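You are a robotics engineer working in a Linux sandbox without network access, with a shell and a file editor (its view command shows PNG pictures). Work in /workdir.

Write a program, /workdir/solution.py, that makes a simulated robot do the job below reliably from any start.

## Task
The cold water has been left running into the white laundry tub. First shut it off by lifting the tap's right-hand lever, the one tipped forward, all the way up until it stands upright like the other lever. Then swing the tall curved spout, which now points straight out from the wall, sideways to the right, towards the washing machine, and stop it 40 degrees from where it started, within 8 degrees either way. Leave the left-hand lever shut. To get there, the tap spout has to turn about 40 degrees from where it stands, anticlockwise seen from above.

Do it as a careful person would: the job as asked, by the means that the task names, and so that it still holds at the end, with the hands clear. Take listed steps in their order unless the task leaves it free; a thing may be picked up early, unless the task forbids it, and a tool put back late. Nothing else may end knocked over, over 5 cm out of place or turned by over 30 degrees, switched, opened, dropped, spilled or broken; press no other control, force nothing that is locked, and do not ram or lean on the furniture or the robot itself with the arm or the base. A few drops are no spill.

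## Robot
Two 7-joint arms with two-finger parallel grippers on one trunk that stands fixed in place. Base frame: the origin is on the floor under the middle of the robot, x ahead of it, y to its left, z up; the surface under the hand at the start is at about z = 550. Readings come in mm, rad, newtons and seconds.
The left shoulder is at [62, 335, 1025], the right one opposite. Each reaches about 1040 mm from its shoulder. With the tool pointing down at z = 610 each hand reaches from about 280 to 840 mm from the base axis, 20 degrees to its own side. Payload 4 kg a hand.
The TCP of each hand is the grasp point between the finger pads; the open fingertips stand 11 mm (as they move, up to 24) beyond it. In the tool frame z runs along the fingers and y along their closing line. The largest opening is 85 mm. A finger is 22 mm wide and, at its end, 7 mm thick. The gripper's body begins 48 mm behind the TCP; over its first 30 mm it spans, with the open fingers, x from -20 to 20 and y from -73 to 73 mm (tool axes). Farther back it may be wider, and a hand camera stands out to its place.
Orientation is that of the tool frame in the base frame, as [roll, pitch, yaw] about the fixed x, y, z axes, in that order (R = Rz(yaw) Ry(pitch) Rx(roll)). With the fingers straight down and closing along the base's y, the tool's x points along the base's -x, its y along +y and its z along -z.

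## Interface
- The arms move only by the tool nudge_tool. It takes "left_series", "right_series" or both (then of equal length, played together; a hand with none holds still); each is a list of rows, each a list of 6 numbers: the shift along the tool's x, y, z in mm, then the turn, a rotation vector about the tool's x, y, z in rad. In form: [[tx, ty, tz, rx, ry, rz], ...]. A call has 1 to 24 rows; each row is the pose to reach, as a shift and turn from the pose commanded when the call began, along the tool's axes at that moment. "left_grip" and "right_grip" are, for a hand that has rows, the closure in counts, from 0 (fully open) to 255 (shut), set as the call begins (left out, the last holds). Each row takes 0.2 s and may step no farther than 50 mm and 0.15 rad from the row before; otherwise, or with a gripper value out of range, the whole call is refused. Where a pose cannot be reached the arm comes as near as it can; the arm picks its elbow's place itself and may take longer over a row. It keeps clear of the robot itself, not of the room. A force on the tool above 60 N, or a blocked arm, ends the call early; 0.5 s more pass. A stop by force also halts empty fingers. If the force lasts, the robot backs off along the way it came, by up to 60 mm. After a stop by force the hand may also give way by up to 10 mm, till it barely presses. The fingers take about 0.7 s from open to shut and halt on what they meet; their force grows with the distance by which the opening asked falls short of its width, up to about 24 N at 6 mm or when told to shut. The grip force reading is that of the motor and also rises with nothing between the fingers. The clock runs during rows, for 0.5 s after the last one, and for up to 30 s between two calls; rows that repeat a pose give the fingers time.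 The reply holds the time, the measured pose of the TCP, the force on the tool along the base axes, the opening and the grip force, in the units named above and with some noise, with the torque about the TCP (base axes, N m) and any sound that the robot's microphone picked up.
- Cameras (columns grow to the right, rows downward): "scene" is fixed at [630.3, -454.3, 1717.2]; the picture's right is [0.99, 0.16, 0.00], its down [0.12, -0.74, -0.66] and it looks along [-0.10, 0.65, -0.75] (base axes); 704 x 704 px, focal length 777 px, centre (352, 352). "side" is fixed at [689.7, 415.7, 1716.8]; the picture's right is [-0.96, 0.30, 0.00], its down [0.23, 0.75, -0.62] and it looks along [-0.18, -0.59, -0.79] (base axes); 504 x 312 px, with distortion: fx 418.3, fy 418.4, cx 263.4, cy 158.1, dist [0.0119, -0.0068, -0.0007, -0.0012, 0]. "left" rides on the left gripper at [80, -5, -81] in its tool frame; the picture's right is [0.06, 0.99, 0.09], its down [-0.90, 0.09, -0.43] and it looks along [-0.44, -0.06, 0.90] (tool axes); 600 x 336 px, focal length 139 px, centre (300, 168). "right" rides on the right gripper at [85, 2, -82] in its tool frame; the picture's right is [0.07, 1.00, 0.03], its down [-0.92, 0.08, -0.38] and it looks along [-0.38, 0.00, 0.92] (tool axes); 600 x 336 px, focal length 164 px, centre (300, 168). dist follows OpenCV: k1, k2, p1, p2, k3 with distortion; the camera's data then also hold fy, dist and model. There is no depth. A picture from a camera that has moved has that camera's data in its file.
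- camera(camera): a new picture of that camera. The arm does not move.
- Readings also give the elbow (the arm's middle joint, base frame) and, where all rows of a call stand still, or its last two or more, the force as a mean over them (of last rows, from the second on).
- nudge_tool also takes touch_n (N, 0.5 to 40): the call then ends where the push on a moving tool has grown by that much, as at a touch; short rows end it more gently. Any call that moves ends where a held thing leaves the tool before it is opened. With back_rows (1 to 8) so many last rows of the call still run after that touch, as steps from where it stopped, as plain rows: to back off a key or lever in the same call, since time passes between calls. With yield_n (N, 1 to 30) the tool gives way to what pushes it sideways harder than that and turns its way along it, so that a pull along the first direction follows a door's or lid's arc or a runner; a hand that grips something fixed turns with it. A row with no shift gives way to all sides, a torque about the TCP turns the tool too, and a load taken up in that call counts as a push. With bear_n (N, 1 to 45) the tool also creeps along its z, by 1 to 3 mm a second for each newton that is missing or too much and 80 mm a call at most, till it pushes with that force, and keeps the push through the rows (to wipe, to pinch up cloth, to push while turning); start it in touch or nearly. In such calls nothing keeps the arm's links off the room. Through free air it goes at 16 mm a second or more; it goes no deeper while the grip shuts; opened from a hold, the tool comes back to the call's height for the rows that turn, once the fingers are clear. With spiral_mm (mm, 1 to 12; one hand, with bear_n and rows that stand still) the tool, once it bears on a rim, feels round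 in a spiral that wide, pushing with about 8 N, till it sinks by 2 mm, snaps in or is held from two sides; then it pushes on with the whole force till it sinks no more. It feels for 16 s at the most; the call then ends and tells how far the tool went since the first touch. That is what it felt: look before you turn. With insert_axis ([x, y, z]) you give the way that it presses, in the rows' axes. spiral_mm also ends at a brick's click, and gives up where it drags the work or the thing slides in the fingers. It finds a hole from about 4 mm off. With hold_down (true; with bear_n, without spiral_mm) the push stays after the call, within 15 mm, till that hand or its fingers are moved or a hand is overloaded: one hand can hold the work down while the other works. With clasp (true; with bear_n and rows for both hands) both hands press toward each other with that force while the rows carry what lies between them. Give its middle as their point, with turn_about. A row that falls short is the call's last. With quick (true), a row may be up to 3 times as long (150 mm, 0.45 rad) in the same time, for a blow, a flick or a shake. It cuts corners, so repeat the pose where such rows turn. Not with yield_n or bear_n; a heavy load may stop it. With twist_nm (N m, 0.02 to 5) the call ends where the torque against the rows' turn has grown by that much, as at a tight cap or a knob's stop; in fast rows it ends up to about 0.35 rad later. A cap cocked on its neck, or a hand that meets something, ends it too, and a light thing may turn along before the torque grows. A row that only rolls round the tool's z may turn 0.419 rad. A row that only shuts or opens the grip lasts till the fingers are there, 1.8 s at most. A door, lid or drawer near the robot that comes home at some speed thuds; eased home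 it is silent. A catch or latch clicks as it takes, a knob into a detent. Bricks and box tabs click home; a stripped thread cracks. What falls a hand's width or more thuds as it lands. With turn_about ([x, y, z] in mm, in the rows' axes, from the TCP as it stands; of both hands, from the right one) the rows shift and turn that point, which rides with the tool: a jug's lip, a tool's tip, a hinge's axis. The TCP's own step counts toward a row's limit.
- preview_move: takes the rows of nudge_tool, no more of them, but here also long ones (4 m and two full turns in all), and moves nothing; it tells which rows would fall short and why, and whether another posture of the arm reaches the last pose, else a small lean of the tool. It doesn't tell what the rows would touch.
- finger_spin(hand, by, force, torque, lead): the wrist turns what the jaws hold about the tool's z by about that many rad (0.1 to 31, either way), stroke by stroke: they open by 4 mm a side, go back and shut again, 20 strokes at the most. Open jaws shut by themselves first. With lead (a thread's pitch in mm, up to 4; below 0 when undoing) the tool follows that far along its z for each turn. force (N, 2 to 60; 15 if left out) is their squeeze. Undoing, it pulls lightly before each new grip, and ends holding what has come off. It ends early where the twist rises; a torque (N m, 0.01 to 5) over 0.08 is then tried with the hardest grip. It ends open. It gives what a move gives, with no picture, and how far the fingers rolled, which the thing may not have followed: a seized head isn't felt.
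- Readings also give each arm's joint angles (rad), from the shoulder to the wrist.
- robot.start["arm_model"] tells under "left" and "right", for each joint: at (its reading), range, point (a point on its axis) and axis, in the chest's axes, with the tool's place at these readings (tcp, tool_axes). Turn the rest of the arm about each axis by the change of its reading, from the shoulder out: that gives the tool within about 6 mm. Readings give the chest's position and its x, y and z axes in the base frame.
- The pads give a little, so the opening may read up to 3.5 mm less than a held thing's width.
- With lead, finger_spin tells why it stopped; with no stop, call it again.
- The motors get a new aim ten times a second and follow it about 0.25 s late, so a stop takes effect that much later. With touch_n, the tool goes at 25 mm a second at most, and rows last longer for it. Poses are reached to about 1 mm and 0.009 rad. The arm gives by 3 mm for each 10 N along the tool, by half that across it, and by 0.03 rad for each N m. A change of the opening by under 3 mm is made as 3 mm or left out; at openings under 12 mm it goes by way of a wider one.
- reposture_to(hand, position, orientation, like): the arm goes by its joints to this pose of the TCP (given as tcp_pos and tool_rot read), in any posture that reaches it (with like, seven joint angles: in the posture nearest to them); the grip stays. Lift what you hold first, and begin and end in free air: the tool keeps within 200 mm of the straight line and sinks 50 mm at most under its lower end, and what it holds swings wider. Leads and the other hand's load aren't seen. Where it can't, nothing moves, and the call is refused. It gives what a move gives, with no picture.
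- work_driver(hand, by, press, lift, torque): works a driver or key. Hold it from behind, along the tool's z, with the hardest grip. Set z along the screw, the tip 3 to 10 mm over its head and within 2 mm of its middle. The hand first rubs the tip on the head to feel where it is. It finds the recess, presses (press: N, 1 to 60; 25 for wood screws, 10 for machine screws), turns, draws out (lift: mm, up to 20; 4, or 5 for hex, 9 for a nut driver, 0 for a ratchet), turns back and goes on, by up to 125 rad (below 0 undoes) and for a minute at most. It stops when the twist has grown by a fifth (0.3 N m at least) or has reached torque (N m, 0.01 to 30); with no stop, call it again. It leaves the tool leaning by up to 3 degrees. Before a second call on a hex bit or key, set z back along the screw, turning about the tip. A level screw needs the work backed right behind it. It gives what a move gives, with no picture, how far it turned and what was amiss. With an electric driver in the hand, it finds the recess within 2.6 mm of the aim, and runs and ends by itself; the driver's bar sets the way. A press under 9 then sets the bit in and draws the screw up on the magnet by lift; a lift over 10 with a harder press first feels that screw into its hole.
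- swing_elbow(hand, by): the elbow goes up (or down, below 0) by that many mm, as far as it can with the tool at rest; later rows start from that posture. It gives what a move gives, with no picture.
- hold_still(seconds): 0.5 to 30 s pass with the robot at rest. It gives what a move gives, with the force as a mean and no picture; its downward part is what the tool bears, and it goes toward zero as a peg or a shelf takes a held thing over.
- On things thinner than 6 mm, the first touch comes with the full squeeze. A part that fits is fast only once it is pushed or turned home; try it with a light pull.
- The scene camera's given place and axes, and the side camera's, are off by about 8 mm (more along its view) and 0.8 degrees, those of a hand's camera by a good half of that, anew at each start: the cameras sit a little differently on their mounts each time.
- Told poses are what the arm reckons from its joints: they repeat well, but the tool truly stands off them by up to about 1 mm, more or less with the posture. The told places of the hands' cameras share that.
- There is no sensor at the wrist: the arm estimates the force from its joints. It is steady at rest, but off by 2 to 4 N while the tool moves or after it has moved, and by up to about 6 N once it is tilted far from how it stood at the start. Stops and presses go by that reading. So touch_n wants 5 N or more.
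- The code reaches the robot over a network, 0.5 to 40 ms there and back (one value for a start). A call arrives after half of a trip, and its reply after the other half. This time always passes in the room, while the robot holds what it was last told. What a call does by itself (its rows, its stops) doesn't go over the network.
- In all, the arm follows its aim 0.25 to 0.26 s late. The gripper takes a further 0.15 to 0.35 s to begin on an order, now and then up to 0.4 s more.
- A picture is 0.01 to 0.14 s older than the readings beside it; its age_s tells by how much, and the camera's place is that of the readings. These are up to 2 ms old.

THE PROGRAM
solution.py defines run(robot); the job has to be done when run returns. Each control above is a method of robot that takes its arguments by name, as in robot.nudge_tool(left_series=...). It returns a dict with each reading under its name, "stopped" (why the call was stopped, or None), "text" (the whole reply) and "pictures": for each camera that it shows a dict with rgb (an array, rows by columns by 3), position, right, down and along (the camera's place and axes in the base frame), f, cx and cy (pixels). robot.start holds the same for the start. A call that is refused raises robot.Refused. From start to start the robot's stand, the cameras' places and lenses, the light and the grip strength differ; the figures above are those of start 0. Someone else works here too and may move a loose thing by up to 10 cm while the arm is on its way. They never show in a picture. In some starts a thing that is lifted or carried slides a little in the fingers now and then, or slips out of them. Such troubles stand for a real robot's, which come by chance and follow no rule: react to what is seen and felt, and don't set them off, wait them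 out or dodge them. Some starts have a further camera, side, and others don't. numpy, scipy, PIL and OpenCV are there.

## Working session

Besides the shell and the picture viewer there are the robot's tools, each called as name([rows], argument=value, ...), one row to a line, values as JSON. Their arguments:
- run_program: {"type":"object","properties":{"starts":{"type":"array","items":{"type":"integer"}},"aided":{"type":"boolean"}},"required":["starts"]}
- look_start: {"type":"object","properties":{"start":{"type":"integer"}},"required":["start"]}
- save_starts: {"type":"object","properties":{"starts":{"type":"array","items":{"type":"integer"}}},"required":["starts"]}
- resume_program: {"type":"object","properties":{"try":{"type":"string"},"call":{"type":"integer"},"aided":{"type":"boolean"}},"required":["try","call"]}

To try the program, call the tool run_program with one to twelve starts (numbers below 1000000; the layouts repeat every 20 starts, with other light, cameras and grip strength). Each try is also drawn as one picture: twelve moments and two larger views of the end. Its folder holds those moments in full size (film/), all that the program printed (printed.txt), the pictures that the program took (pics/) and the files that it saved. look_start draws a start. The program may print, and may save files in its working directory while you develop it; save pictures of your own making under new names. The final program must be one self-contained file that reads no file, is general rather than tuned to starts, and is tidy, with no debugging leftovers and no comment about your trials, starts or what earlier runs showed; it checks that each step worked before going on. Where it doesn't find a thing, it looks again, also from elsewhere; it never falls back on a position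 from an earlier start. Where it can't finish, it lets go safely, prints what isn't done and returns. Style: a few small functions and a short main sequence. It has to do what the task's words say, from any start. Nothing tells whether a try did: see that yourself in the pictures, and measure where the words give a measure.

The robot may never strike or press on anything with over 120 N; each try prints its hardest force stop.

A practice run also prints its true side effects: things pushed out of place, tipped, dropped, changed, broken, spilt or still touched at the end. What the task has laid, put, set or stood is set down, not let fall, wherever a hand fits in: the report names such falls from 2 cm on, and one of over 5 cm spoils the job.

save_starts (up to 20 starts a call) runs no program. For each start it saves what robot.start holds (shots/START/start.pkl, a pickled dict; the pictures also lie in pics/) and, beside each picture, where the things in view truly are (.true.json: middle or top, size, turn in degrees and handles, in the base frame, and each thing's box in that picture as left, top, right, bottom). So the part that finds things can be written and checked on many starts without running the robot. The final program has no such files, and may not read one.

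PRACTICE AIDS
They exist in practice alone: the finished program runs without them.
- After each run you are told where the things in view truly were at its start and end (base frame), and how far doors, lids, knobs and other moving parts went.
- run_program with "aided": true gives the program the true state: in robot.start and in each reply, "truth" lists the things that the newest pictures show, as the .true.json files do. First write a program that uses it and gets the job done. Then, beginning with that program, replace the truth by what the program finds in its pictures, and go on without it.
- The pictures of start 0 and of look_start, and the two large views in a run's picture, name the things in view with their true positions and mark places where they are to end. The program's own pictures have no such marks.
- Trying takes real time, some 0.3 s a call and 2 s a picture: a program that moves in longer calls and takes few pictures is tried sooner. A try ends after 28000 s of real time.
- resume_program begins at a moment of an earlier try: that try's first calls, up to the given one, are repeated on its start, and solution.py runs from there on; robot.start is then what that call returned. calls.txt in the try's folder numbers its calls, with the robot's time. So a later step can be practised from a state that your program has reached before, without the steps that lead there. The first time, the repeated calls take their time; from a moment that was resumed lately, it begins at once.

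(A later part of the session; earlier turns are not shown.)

View /workdir/pics/m0.png

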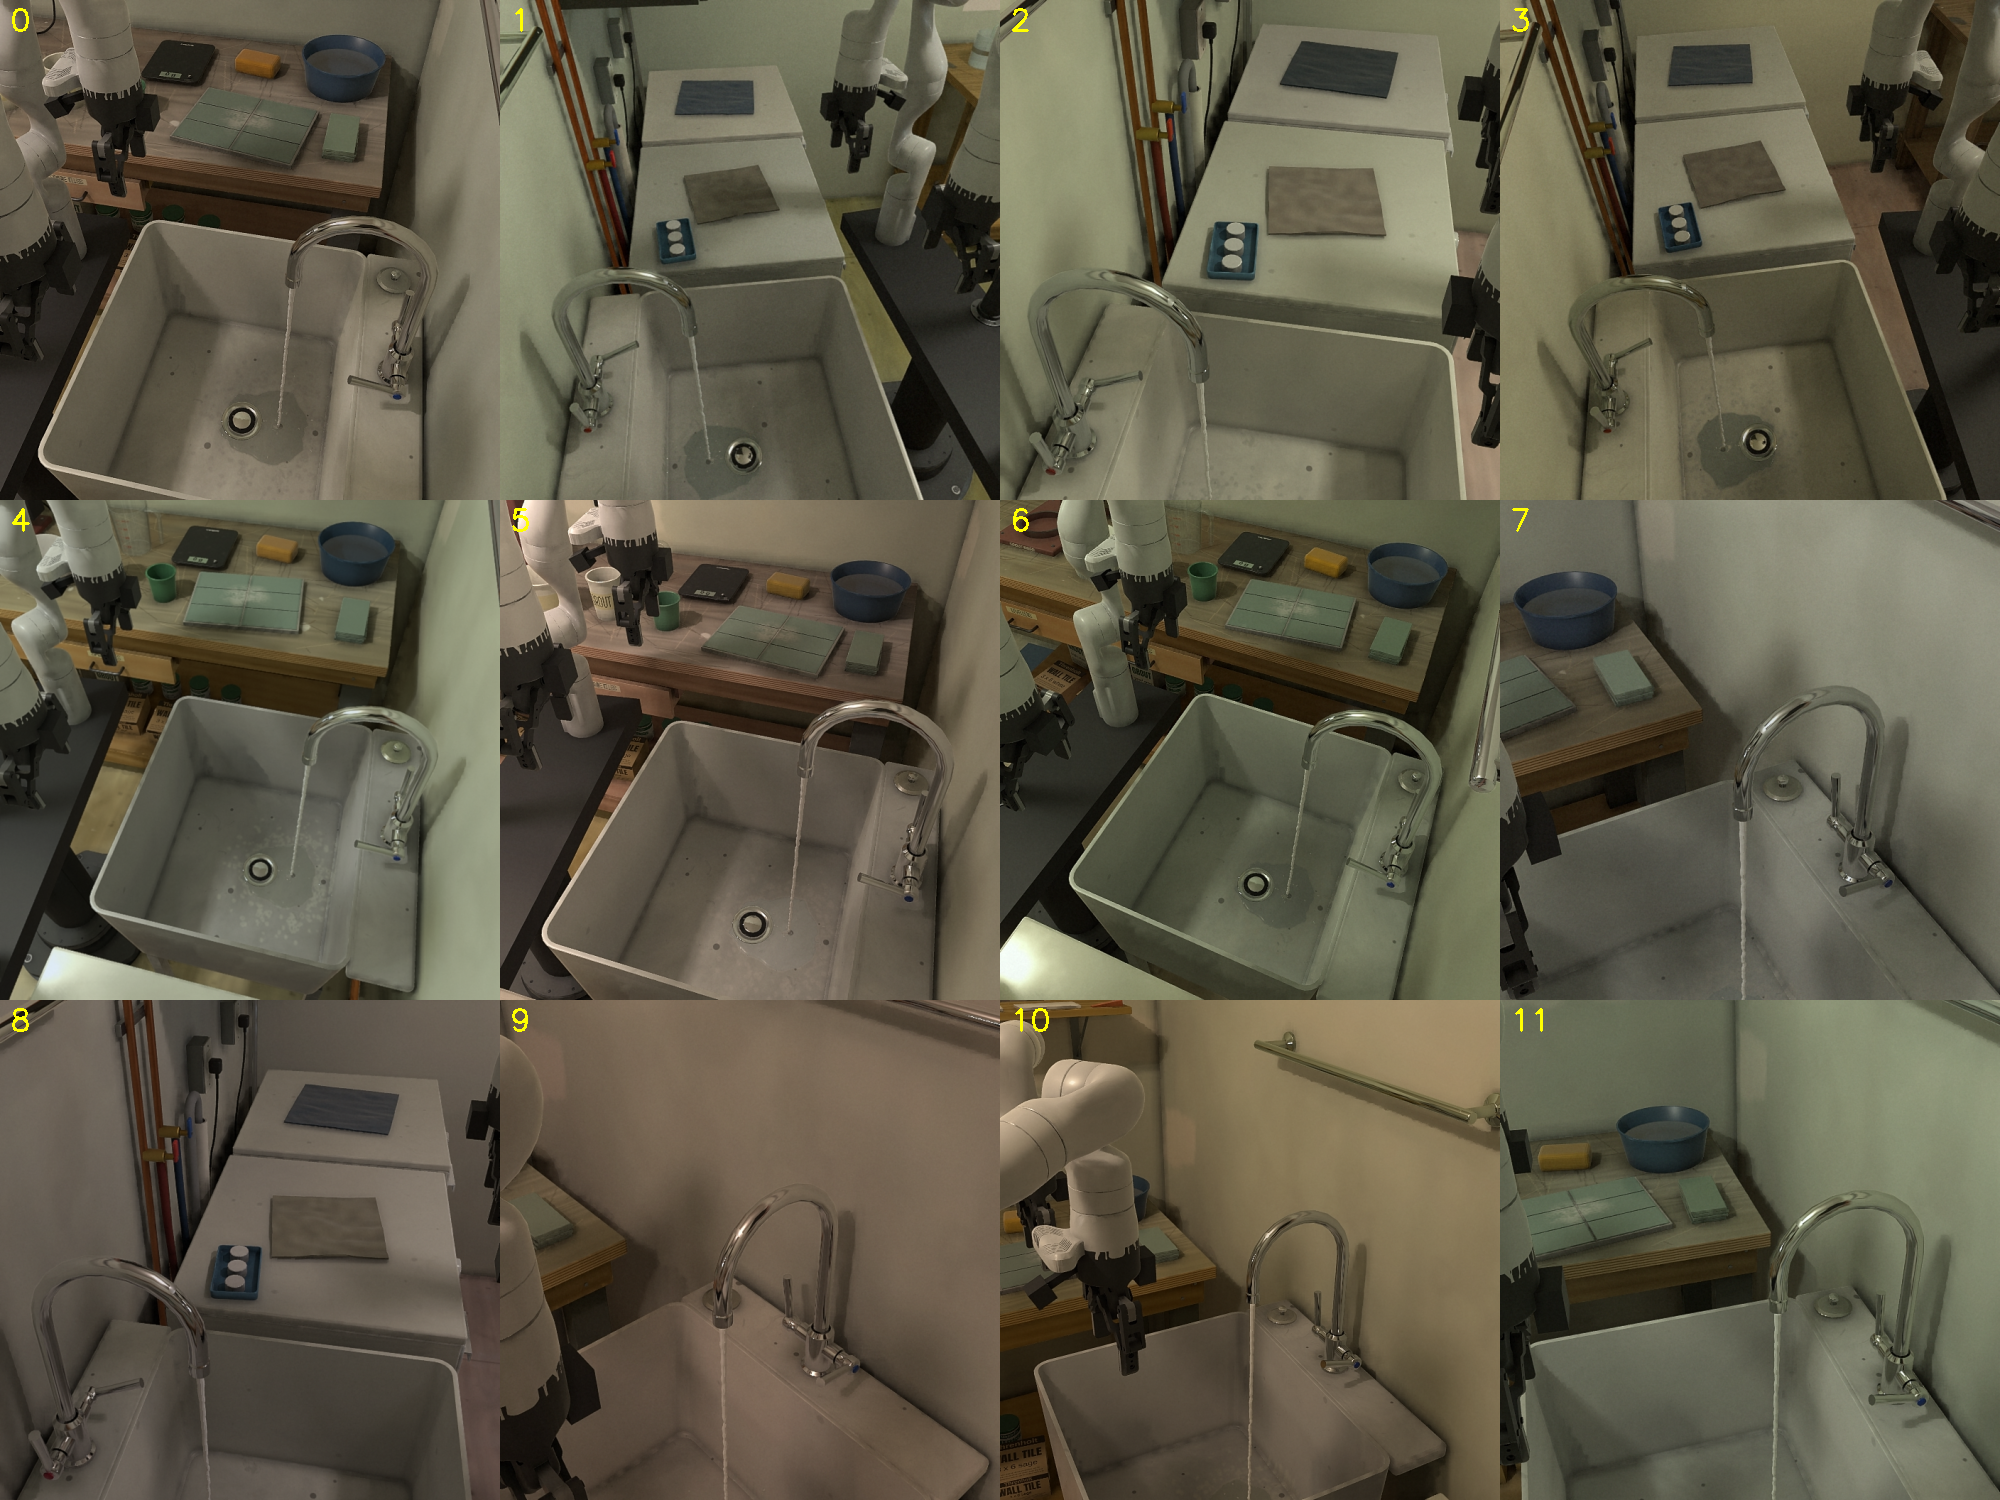

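View /workdir/pics/m1.png

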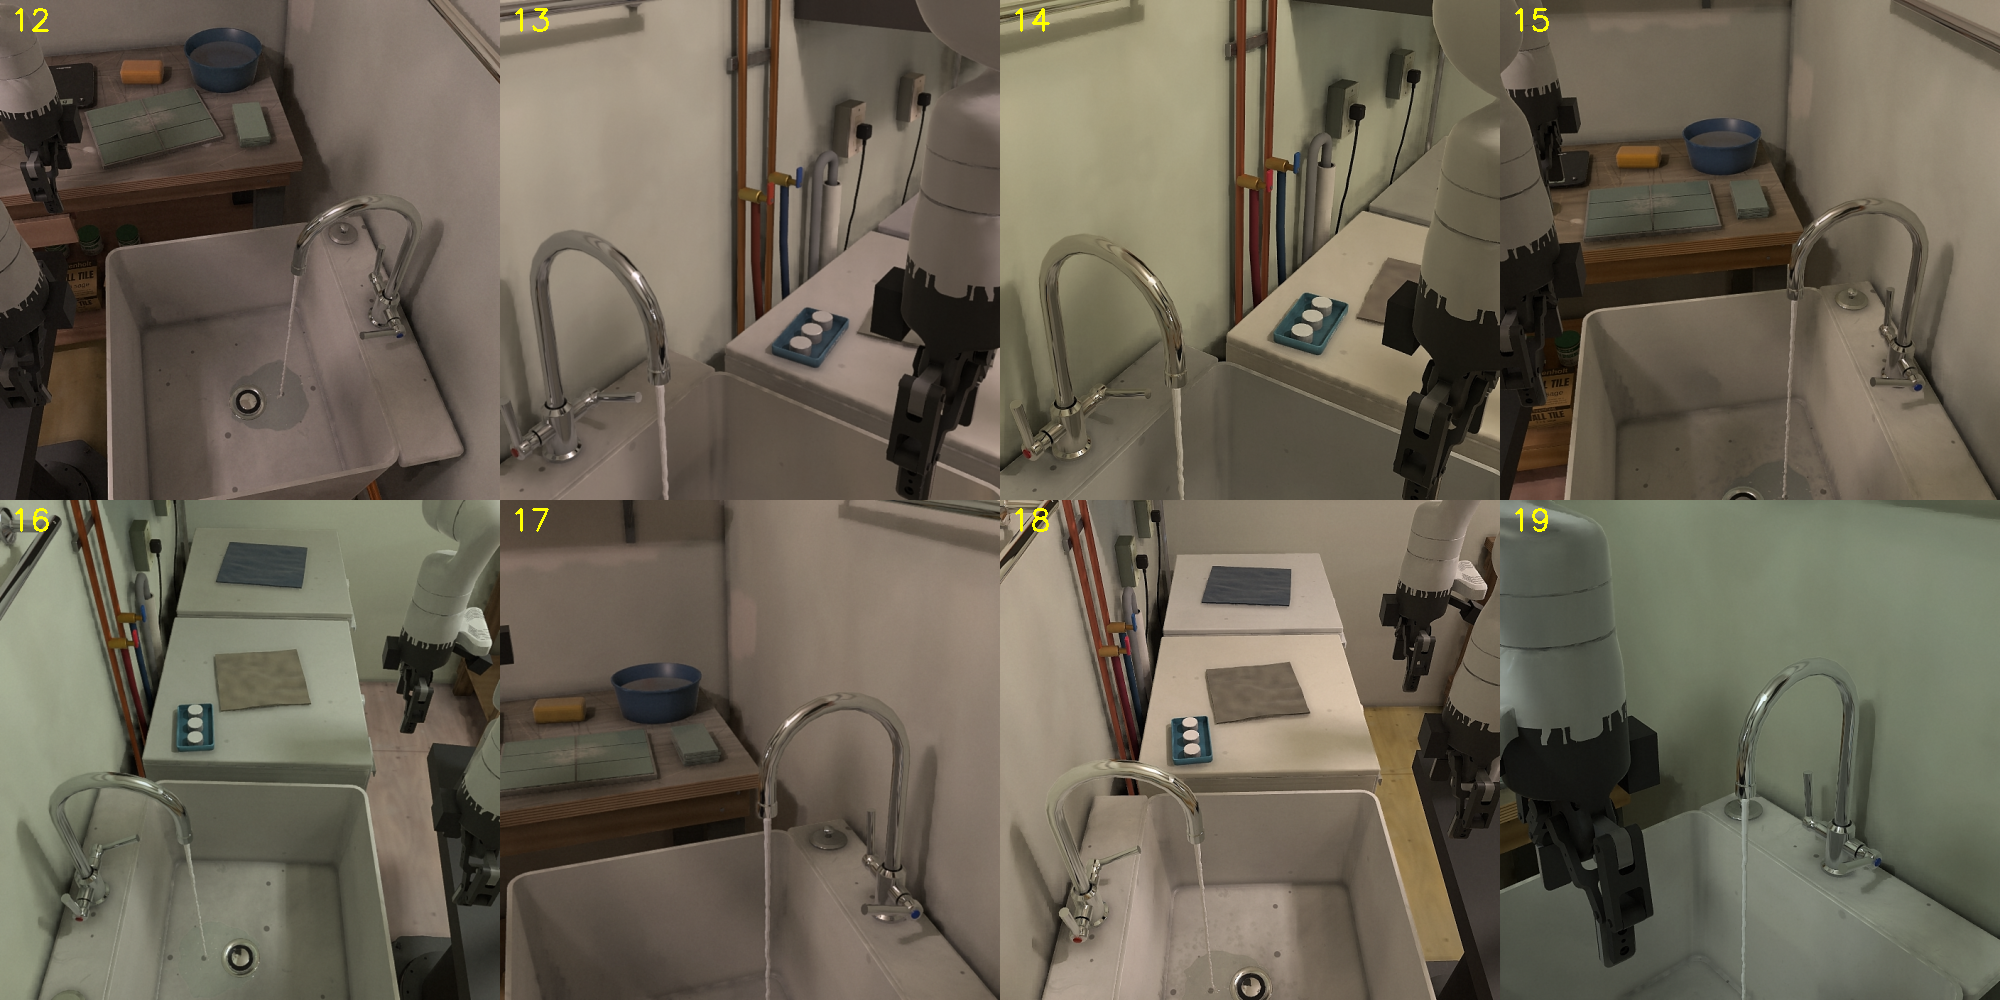

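```bash
cd /workdir; cat > zoom.py <<'E'
import pickle,numpy as np,cv2,json
ims=[]
for i in [17,11,13,19,2,7]:
    d=pickle.load(open(f'shots/{i}/start.pkl','rb'))
    t=json.load(open(f'shots/{i}/pics/000_scene.true.json'))['things']
    c=d['pictures']['scene']
    P=np.array(t[1]['pivot'])+[-15,0,-20]-c['position']
    u=int(c['cx']+c['f']*P@c['right']/(P@c['along']));v=int(c['cy']+c['f']*P@c['down']/(P@c['along']))
    im=cv2.copyMakeBorder(c['rgb'][:,:,::-1],100,100,100,100,0)[v:v+200,u:u+200]
    im=cv2.resize(im,(600,600),interpolation=cv2.INTER_CUBIC)
    ims.append(np.clip(im*1.5,0,255).astype(np.uint8))
cv2.imwrite('pics/z.png',np.vstack([np.hstack(ims[r*3:r*3+3]) for r in range(2)]))
E
python3 zoom.py
```

```text
(no output)
```

View /workdir/pics/z.png

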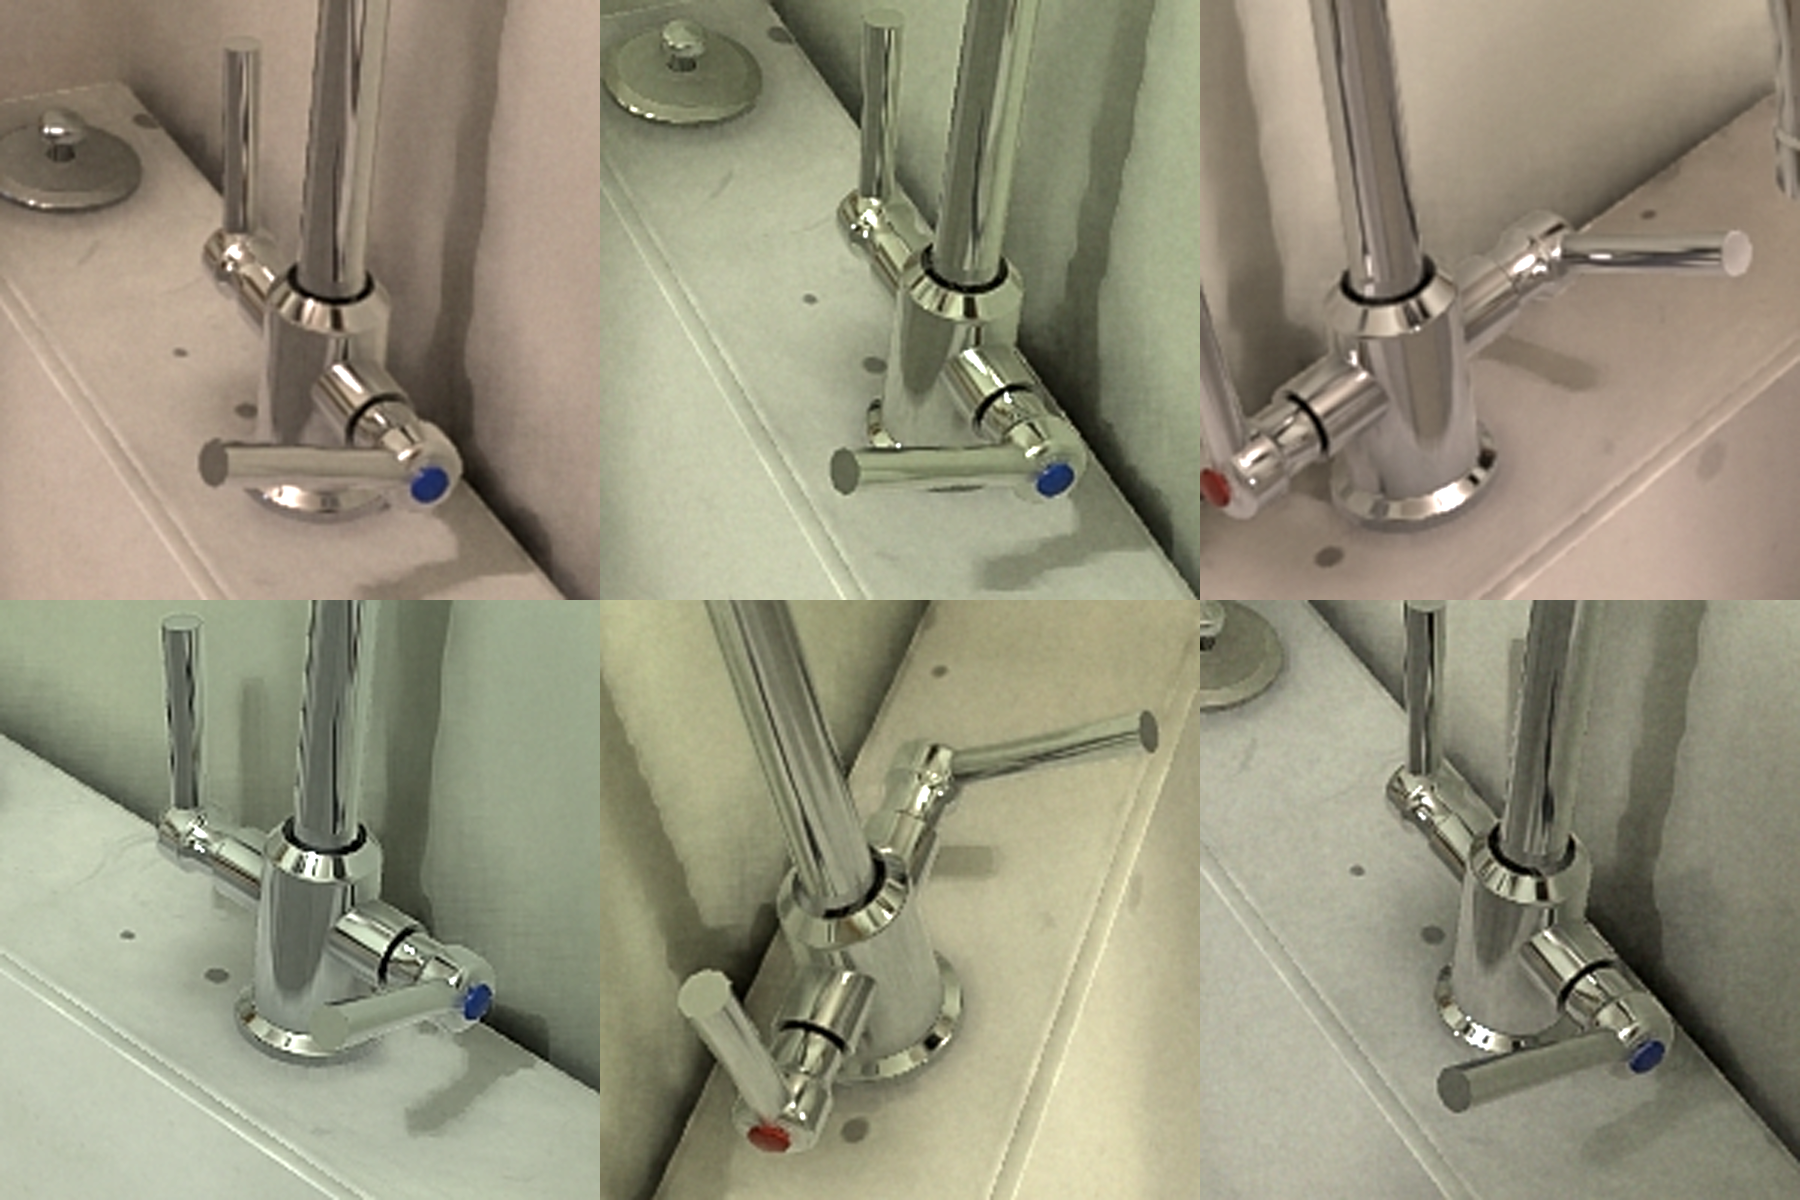

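```bash
cd /workdir; cat > geo.py <<'E'
import pickle,numpy as np,cv2,json
def truth(things):
    t={a['name']:a for a in things}
    p=np.array(t['tap spout']['pivot']);h=np.array(t['tap spout']['handles'][0])
    yaw=np.arctan2(*(p-h)[[1,0]])-np.radians(t['tap spout']['now'])
    return p,yaw,t
def Rz(a): return np.array([[np.cos(a),-np.sin(a),0],[np.sin(a),np.cos(a),0],[0,0,1]])
def load(i):
    d=pickle.load(open(f'shots/{i}/start.pkl','rb'))
    return d,*truth(json.load(open(f'shots/{i}/pics/000_scene.true.json'))['things'])
def proj(c,P):
    P=np.asarray(P,float)-c['position'];z=P@c['along']
    return np.stack([c['cx']+c['f']*(P@c['right'])/z,c['cy']+c['f']*(P@c['down'])/z],-1)
if __name__=='__main__':
    ims=[]
    for i in range(20):
        d,p,yaw,t=load(i)
        L=lambda q:np.round((np.array(q)-p)@Rz(yaw),1)
        print(i,p,round(np.degrees(yaw),1),L(t['cold tap']['pivot']),L(t['cold tap']['handles'][0]),L(t['tap spout']['handles'][0]))
        if i in (17,11,13,19,2,0):
            c=d['pictures']['scene'];im=c['rgb'][:,:,::-1].copy()
            a=np.linspace(0,np.pi,20)
            pts=np.vstack([[0,0,-80],[0,0,0],np.c_[-95+95*np.cos(a),0*a,175+95*np.sin(a)],[-190,0,125]])
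            for pl in (pts,[[0,72,40],[0,70,-40],[0,-70,-40],[-75,-72,-40+27]]):
                cv2.polylines(im,[proj(c,np.array(pl)@Rz(yaw).T+p).astype(np.int32)],False,(0,255,255),1)
            ims.append(im)
    cv2.imwrite('pics/z.png',np.vstack([np.hstack(ims[r*3:r*3+3]) for r in range(2)]))
E
python3 geo.py
```

```text
0 [801.  67. 950.] -1.8 [  0.3 -41.  -40. ] [-60.8 -72.  -18. ] [-190.1   -0.   143. ]
1 [886. 109. 946.] -6.0 [  0.3 -41.2 -40. ] [-60.8 -71.8 -18. ] [-190.1   -0.   143. ]
2 [835.  67. 944.] 2.7 [  0.1 -41.  -40. ] [-61.5 -72.2 -18. ] [-190.2   -0.   143. ]
3 [839. 146. 960.] 5.4 [  0.1 -41.2 -40. ] [-61.2 -72.5 -18. ] [-189.9   -0.   142. ]
4 [889.   2. 950.] -5.1 [  0.7 -41.1 -40. ] [-60.7 -72.7 -18. ] [-189.8   -0.   143. ]
5 [834. -80. 951.] -6.9 [ -0.  -41.3 -40. ] [-61.8 -72.  -18. ] [-190.4    0.   143. ]
6 [819. 131. 944.] 1.2 [  0.1 -41.  -40. ] [-60.5 -71.7 -17. ] [-190.    0.  144.]
7 [829.  13. 948.] -1.2 [ -0.1 -41.  -40. ] [-60.5 -72.3 -18. ] [-190.    0.  143.]
8 [869. 153. 956.] 3.9 [  0.2 -40.1 -40. ] [-61.1 -72.  -18. ] [-189.4   -0.   143. ]
9 [855.  37. 952.] 0.9 [ -0.6 -41.  -40. ] [-61.1 -72.  -18. ] [-190.    0.  142.]
10 [866.  55. 958.] -3.3 [ -0.6 -41.1 -40. ] [-62.  -71.7 -17. ] [-190.3   -0.   143. ]
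11 [839. 185. 941.] 4.5 [ -0.2 -41.1 -40. ] [-61.9 -72.4 -18. ] [-190.6    0.   143. ]
12 [880. 127. 958.] 5.4 [  0.2 -40.2 -40. ] [-61.1 -71.5 -17. ] [-189.9   -0.   143. ]
13 [874.  52. 957.] -1.2 [ -0.1 -41.  -40. ] [-61.5 -71.3 -17. ] [-190.    0.  143.]
14 [848. 108. 958.] 3.6 [  0.4 -41.1 -40. ] [-60.7 -72.3 -18. ] [-189.4   -0.   143. ]
15 [847. 147. 952.] 3.3 [ -0.4 -41.  -40. ] [-61.2 -71.6 -18. ] [-190.3    0.   143. ]
16 [883. 139. 946.] 5.7 [ -0.  -40.2 -40. ] [-60.5 -72.3 -17. ] [-190.   -0.  144.]
17 [880.  68. 942.] -0.9 [  0.6 -41.  -40. ] [-60.9 -72.  -18. ] [-190.   -0.  143.]
18 [857. 112. 952.] 3.6 [  0.4 -41.1 -40. ] [-60.7 -72.3 -18. ] [-189.4   -0.   143. ]
19 [848. 101. 960.] 3.6 [  0.4 -41.1 -40. ] [-60.7 -72.3 -18. ] [-189.4   -0.   143. ]
```

View /workdir/pics/z.png

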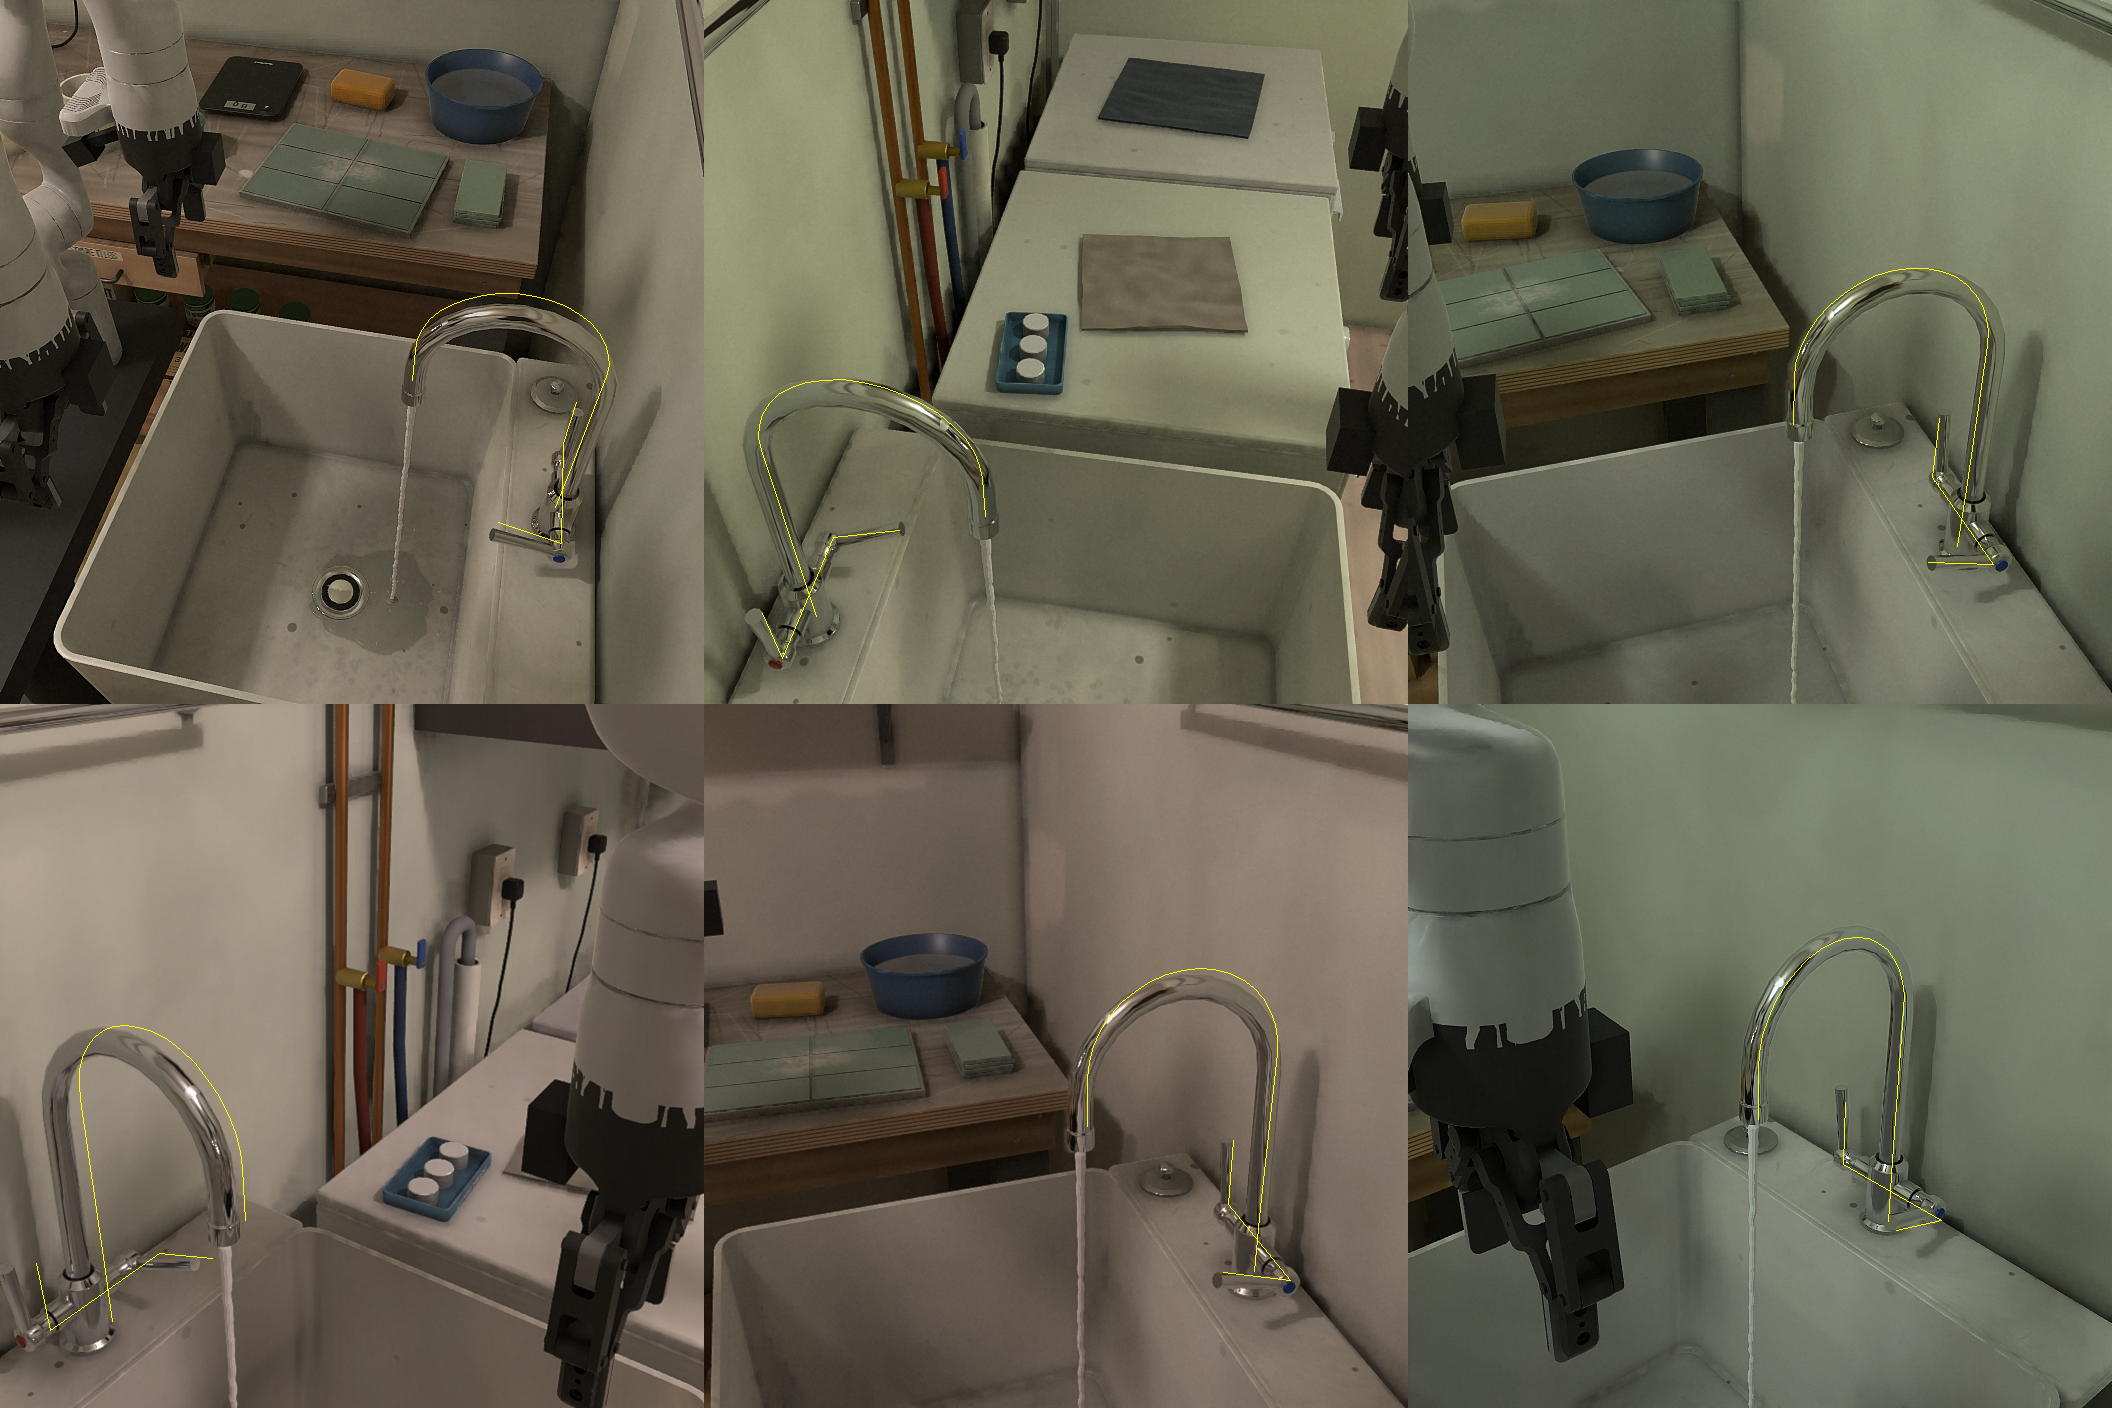

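```bash
cd /workdir; cat > kin.py <<'E'
import numpy as np,pickle
from scipy.spatial.transform import Rotation as Ro
from scipy.optimize import least_squares
from geo import *
d=pickle.load(open('shots/0/start.pkl','rb'))
def fk(q,hand='right'):
    m=d['arm_model'][hand];R=np.eye(3);t=np.zeros(3);pts=[]
    for a,p,ax,v in zip(m['at'],m['point'],m['axis'],q):
        p=np.array(p);pts.append(R@p+t)
        r=Ro.from_rotvec(np.array(ax)*(v-a)).as_matrix()
        t=t+R@(p-r@p);R=R@r
    c=np.array(d['chest position'])
    return R@m['tcp']+t+c,R@np.array(m['tool_axes']).T,np.array(pts)+c
def aim(h,p,r):
    return Ro.from_euler('ZYZ',[h,90+p,r],degrees=True).as_matrix()
def ik(P,R,q0,hand='right',w=1.):
    rg=np.array(d['arm_model'][hand]['range'])
    def f(q):
        p,r,_=fk(q,hand)
        return np.r_[p-P,300*Ro.from_matrix(r@R.T).as_rotvec(),w*(q-q0)*[3,3,3,1,1,1,1]]
    s=least_squares(f,np.clip(q0,rg[:,0]+.01,rg[:,1]-.01),bounds=(rg[:,0],rg[:,1]))
    return s.x,np.linalg.norm(s.fun[:6])
if __name__=='__main__':
    np.set_printoptions(precision=2,suppress=True,linewidth=200)
    print(aim(0,90,0),aim(0,0,-90))
    q0=np.array(d['arm_model']['right']['at'])
    for i in (0,5,11,4,16):
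        _,p,yaw,_=load(i);Y=np.degrees(yaw)
        print(i,p,Y)
        for name,P,R in [('look',np.array([480,-150,1100]),aim(10,20,-90)),('pre',p+Rz(yaw)@[-200,-130,0],aim(Y+20,15,-90)),('under',p+Rz(yaw)@[-85,-80,-35],aim(Y+20,15,-90)),('up',p+Rz(yaw)@[-30,-80,25],aim(Y+20,15,-90)),
            ('sp0',p+Rz(yaw)@[-190,0,143],aim(Y+5,10,-180)),('sp1',p+Rz(yaw+.7)@[-190,0,143],aim(Y+45,10,-180))]:
            for qq in ([.3,.1,0,2,0,-.5,-2],[.3,.1,0,2,2.8,.5,1]):
                q,e=ik(P,R,np.array(qq));print('  ',name,q,round(e,1),fk(q)[2][3],fk(q)[2][5])
E
python3 kin.py
```

```text
[[-1.  0.  0.]
 [ 0.  1.  0.]
 [-0.  0. -1.]] [[ 0.  0.  1.]
 [-1.  0.  0.]
 [-0. -1.  0.]]
0 [801.  67. 950.] -1.8087393224920654
   look [ 0.51 -0.04 -0.24  2.47 -0.94 -0.69 -0.99] 0.0 [  48.1  -343.17 1445.21] [ 193.56 -200.63 1205.67]
   look [ 0.52 -0.04 -0.24  2.47  2.2   0.69  2.16] 0.0 [  48.04 -343.22 1445.21] [ 193.6  -200.34 1205.94]
   pre [ 0.55  0.72 -0.08  2.31 -0.32 -1.22 -1.48] 0.0 [ 298.61 -189.26 1341.68] [ 313.02 -150.1  1030.06]
   pre [ 0.56  0.72 -0.08  2.31  2.82  1.22  1.66] 0.0 [ 298.13 -188.72 1341.8 ] [ 312.93 -149.73 1030.18]
   under [ 0.52  0.89 -0.04  1.91 -0.28 -0.98 -1.44] 0.0 [ 346.42 -172.95 1290.27] [ 429.53 -103.75  995.05]
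   under [ 0.52  0.89 -0.04  1.91  2.87  0.98  1.7 ] 0.0 [ 345.83 -172.05 1290.38] [ 429.44 -103.39  995.18]
   up [ 0.47  0.81 -0.01  1.74 -0.25 -0.73 -1.42] 0.0 [ 333.21 -195.7  1315.47] [ 484.49 -105.49 1055.03]
   up [ 0.48  0.81 -0.01  1.74  2.89  0.73  1.72] 0.0 [ 332.95 -195.28 1315.52] [ 484.41 -105.13 1055.17]
   sp0 [ 0.85  0.62 -0.23  1.76 -1.18 -1.12  0.78] 0.0 [ 224.74 -151.27 1368.4 ] [ 306.74   55.84 1146.52]
   sp0 [1.76 1.1  1.47 1.79 3.05 0.02 2.11] 0.1 [  -0.7    42.75 1210.77] [ 306.8    56.07 1146.62]
   sp1 [ 0.25  0.47  0.09  2.04  0.76 -0.91 -0.46] 0.0 [ 245.86 -288.33 1400.1 ] [ 429.81 -259.52 1146.76]
   sp1 [0.74 0.45 0.23 2.15 3.05 0.87 3.05] 104.6 [ 201.78 -209.46 1402.29] [ 354.15 -144.52 1135.05]
5 [834. -80. 951.] -6.938385805336231
   look [ 0.51 -0.04 -0.24  2.47 -0.94 -0.69 -0.99] 0.0 [  48.1  -343.17 1445.21] [ 193.56 -200.63 1205.67]
   look [ 0.52 -0.04 -0.24  2.47  2.2   0.69  2.16] 0.0 [  48.04 -343.22 1445.21] [ 193.6  -200.34 1205.94]
   pre [ 0.3   0.7   0.04  2.42 -0.04 -1.29 -1.59] 0.0 [ 321.74 -253.49 1345.42] [ 328.56 -252.58 1031.09]
   pre [ 0.14  0.72 -0.19  2.41  3.05  1.3   1.7 ] 0.2 [ 334.36 -297.18 1342.3 ] [ 328.45 -251.97 1031.22]
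   under [ 0.31  0.86  0.04  2.01 -0.05 -1.03 -1.59] 0.0 [ 366.06 -237.87 1298.68] [ 448.75 -216.85  996.07]
   under [ 0.17  0.87 -0.16  2.    3.05  1.04  1.72] 0.2 [ 378.17 -280.31 1295.85] [ 448.65 -216.25  996.22]
   up [ 0.27  0.77  0.06  1.83  0.01 -0.77 -1.62] 0.0 [ 344.92 -256.12 1325.67] [ 503.35 -223.49 1056.07]
   up [ 0.08  0.79 -0.24  1.82  3.05  0.78  1.79] 0.1 [ 358.77 -312.37 1320.75] [ 503.26 -222.95 1056.22]
   sp0 [ 0.68  0.51 -0.14  1.96 -1.04 -1.04  0.62] 0.0 [ 222.5  -204.9  1392.33] [ 340.73  -46.94 1147.54]
   sp0 [1.54 0.78 1.17 1.99 2.37 0.4  3.05] 0.2 [  79.08  -31.67 1321.15] [ 340.81  -46.82 1147.61]
   sp1 [ 0.04  0.47  0.2   2.04  0.99 -1.06 -0.59] 0.0 [ 251.73 -328.51 1399.44] [ 435.1  -372.01 1147.78]
   sp1 [0.54 0.42 0.21 2.23 3.05 0.92 3.05] 135.6 [ 211.57 -244.68 1408.04] [ 359.93 -209.59 1133.07]
11 [839. 185. 941.] 4.513988458001262
   look [ 0.51 -0.04 -0.24  2.47 -0.94 -0.69 -0.99] 0.0 [  48.1  -343.17 1445.21] [ 193.56 -200.63 1205.67]
   look [ 0.52 -0.04 -0.24  2.47  2.2   0.69  2.16] 0.0 [  48.04 -343.22 1445.21] [ 193.6  -200.34 1205.94]
   pre [ 0.59  0.8  -0.09  2.02 -0.28 -1.01 -1.42] 0.0 [ 313.53 -165.72 1317.88] [ 377.88  -84.52 1021.04]
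   pre [ 0.6   0.8  -0.09  2.02  2.86  1.01  1.72] 0.0 [ 312.98 -165.08 1318.01] [ 377.77  -84.17 1021.18]
   under [ 0.59  1.01 -0.05  1.56 -0.28 -0.76 -1.38] 0.0 [ 359.   -137.28 1249.84] [488.58 -25.63 986.03]
   under [ 0.59  1.01 -0.04  1.56  2.86  0.76  1.76] 0.0 [ 358.33 -136.37 1249.95] [488.47 -25.28 986.18]
   up [ 0.56  0.97 -0.01  1.37 -0.28 -0.52 -1.35] 0.0 [ 356.6  -150.42 1263.47] [ 543.4   -21.3  1046.01]
   up [ 0.56  0.97 -0.01  1.37  2.86  0.52  1.79] 0.0 [ 356.34 -150.05 1263.51] [ 543.29  -20.96 1046.18]
   sp0 [ 0.89  0.76 -0.19  1.48 -1.15 -0.99  0.89] 0.0 [ 248.2  -108.45 1329.19] [ 348.97  119.49 1137.51]
   sp0 [ 1.63  1.15  1.37  1.51  3.05 -0.04  2.09] 0.1 [  46.     55.98 1192.25] [ 349.    119.7  1137.65]
   sp1 [ 0.35  0.64  0.04  1.73  0.81 -0.79 -0.56] 0.0 [ 297.58 -249.53 1362.77] [ 506.03 -180.41 1137.77]
   sp1 [0.77 0.62 0.2  1.84 3.05 0.72 3.05] 110.7 [ 239.2  -163.69 1367.4 ] [ 417.02  -67.85 1126.48]
4 [889.   2. 950.] -5.139757378990604
   look [ 0.51 -0.04 -0.24  2.47 -0.94 -0.69 -0.99] 0.0 [  48.1  -343.17 1445.21] [ 193.56 -200.63 1205.67]
   look [ 0.52 -0.04 -0.24  2.47  2.2   0.69  2.16] 0.0 [  48.04 -343.22 1445.21] [ 193.6  -200.34 1205.94]
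   pre [ 0.4   0.74 -0.01  2.16 -0.16 -1.07 -1.53] 0.0 [ 323.38 -223.25 1335.28] [ 389.22 -186.37 1030.06]
   pre [ 0.41  0.74 -0.    2.16  2.97  1.07  1.62] 0.0 [ 323.05 -222.64 1335.35] [ 389.15 -186.   1030.16]
   under [ 0.4   0.94  0.02  1.73 -0.16 -0.83 -1.51] 0.0 [ 375.05 -204.25 1274.02] [ 508.23 -146.88  995.05]
   under [0.4  0.94 0.02 1.73 2.98 0.83 1.63] 0.0 [ 374.64 -203.34 1274.07] [ 508.16 -146.5   995.16]
   up [ 0.36  0.88  0.04  1.54 -0.12 -0.59 -1.52] 0.0 [ 366.79 -219.82 1291.1 ] [ 563.   -151.81 1055.05]
   up [0.36 0.88 0.04 1.54 3.02 0.59 1.62] 0.0 [ 366.65 -219.51 1291.13] [ 562.93 -151.43 1055.15]
   sp0 [ 0.72  0.65 -0.13  1.67 -1.11 -0.97  0.77] 0.0 [ 255.9  -165.68 1359.12] [ 394.92   19.58 1146.52]
   sp0 [1.49 0.98 1.26 1.7  2.24 0.16 3.05] 0.2 [  99.45   20.96 1253.9 ] [ 394.99   19.61 1146.66]
   sp1 [ 0.15  0.57  0.14  1.83  0.9  -0.9  -0.62] 0.0 [ 286.64 -300.37 1378.2 ] [ 499.46 -302.39 1146.78]
   sp1 [0.58 0.54 0.21 1.97 3.05 0.78 3.05] 123.1 [ 244.38 -215.57 1385.42] [ 425.4  -160.3  1134.37]
16 [883. 139. 946.] 5.7406066389519115
   look [ 0.51 -0.04 -0.24  2.47 -0.94 -0.69 -0.99] 0.0 [  48.1  -343.17 1445.21] [ 193.56 -200.63 1205.67]
   look [ 0.52 -0.04 -0.24  2.47  2.2   0.69  2.16] 0.0 [  48.04 -343.22 1445.21] [ 193.6  -200.34 1205.94]
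   pre [ 0.45  0.8  -0.03  1.98 -0.04 -0.94 -1.54] 0.0 [ 332.94 -203.35 1319.13] [ 427.76 -140.32 1026.06]
   pre [ 0.3   0.82 -0.25  1.97  3.05  0.95  1.79] 0.1 [ 353.62 -243.44 1313.7 ] [ 427.56 -139.82 1026.23]
   under [ 0.48  1.01 -0.01  1.51 -0.05 -0.69 -1.53] 0.0 [ 380.15 -171.35 1247.34] [537.17 -79.08 991.06]
   under [ 0.4   1.02 -0.14  1.51  3.05  0.7   1.74] 0.1 [ 392.02 -194.26 1245.08] [537.   -78.64 991.2 ]
   up [ 0.45  0.99  0.01  1.29  0.01 -0.45 -1.59] 0.0 [ 378.98 -181.36 1255.76] [ 591.9   -73.58 1051.06]
   up [ 0.37  1.   -0.15  1.29  3.05  0.45  1.77] 0.1 [ 391.51 -207.1  1253.23] [ 591.74  -73.16 1051.19]
   sp0 [ 0.79  0.72 -0.13  1.55 -1.02 -0.85  0.79] 0.0 [ 259.17 -138.53 1342.33] [ 394.48   63.   1142.51]
   sp0 [1.45 0.95 1.09 1.58 2.34 0.22 3.05] 0.2 [ 110.33   10.88 1266.59] [ 394.53   63.08 1142.67]
   sp1 [ 0.24  0.69  0.08  1.59  1.04 -0.85 -0.76] 0.0 [ 322.82 -270.87 1348.19] [ 557.91 -233.44 1142.8 ]
   sp1 [0.74 1.74 2.25 1.61 3.05 1.73 0.9 ] 0.2 [377.19 -63.21 949.59] [ 557.94 -233.56 1142.37]
```

```bash
cd /workdir; cat > solution.py <<'E'
import numpy as np,pickle
from scipy.spatial.transform import Rotation as Ro
def Rz(a): return Ro.from_euler('z',a,degrees=True).as_matrix()
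def aim(h,p,r): return Ro.from_euler('ZYZ',[h,90+p,r],degrees=True)
class Hand:
    def __init__(s,robot): s.robot=robot;s.now=robot.start
    def pose(s): return np.array(s.now['right_tcp_pos']),Ro.from_euler('xyz',s.now['right_tool_rot'])
    def follow(s,way,step=30,**kw):
        p0,r0=s.pose();rows=[];p,r=p0,r0
        poses=[]
        for P,R in way:
            turn=(r.inv()*R).as_rotvec()
            n=int(max(np.linalg.norm(P-p)/step,np.linalg.norm(turn)/.13))+1
            poses+=[(p+(P-p)*k/n,r*Ro.from_rotvec(turn*k/n)) for k in range(1,n+1)]
            p,r=P,R
        for i in range(0,len(poses),20):
            part=poses[i:i+20]
            s.now=s.robot.nudge_tool(right_series=[[*r0.inv().apply(P-p0),*(r0.inv()*R).as_rotvec()] for P,R in part],**kw)
            p0,r0=part[-1]
            print(s.now['t'],s.now['stopped'],np.round(s.pose()[0]-p0,1),round((s.pose()[1].inv()*r0).magnitude(),3),s.now['right_joint angles'],s.now['right_elbow'],s.now['right_force'],list(s.now['pictures']))
            if s.now['stopped']: break
def run(robot):
    t={a['name']:a for a in (robot.start['truth']['things'] if isinstance(robot.start['truth'],dict) else robot.start['truth'])}
    p=np.array(t['tap spout']['pivot']);h=np.array(t['tap spout']['handles'][0])
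    yaw=np.degrees(np.arctan2(*(p-h)[[1,0]]))
    T=lambda *v:p+Rz(yaw)@v
    H=Hand(robot);views=[]
    def look():
        r=robot.camera(camera='right');views.append((r['pictures']['right'],r['right_tcp_pos'] if 'right_tcp_pos' in r else None,r.get('right_tool_rot')))
        return r
    H.follow([(np.array([450,-150,1130.]),aim(25,45,0))],right_grip=255);print(H.now['text']);print(look()['text'])
    H.follow([(np.array([470,-250,1100.]),aim(30,35,90))]);look()
    H.follow([(np.array([470,-100,1080.]),aim(15,25,180))]);look()
    H.follow([(T(-200,-170,60),aim(yaw+50,25,180))]);look()
    H.follow([(T(-230,-170,60),aim(yaw+50,25,90))]);look()
    H.follow([(T(-200,-170,60),aim(yaw+50,25,180)),(T(-200,-130,30),aim(yaw+20,15,270))]);look()
    H.follow([(T(-130,-100,-10),aim(yaw+20,15,270))]);look()
    robot.camera(camera='scene')
    pickle.dump((views,p,yaw),open('views.pkl','wb'))
E
```

```text
(no output)
```

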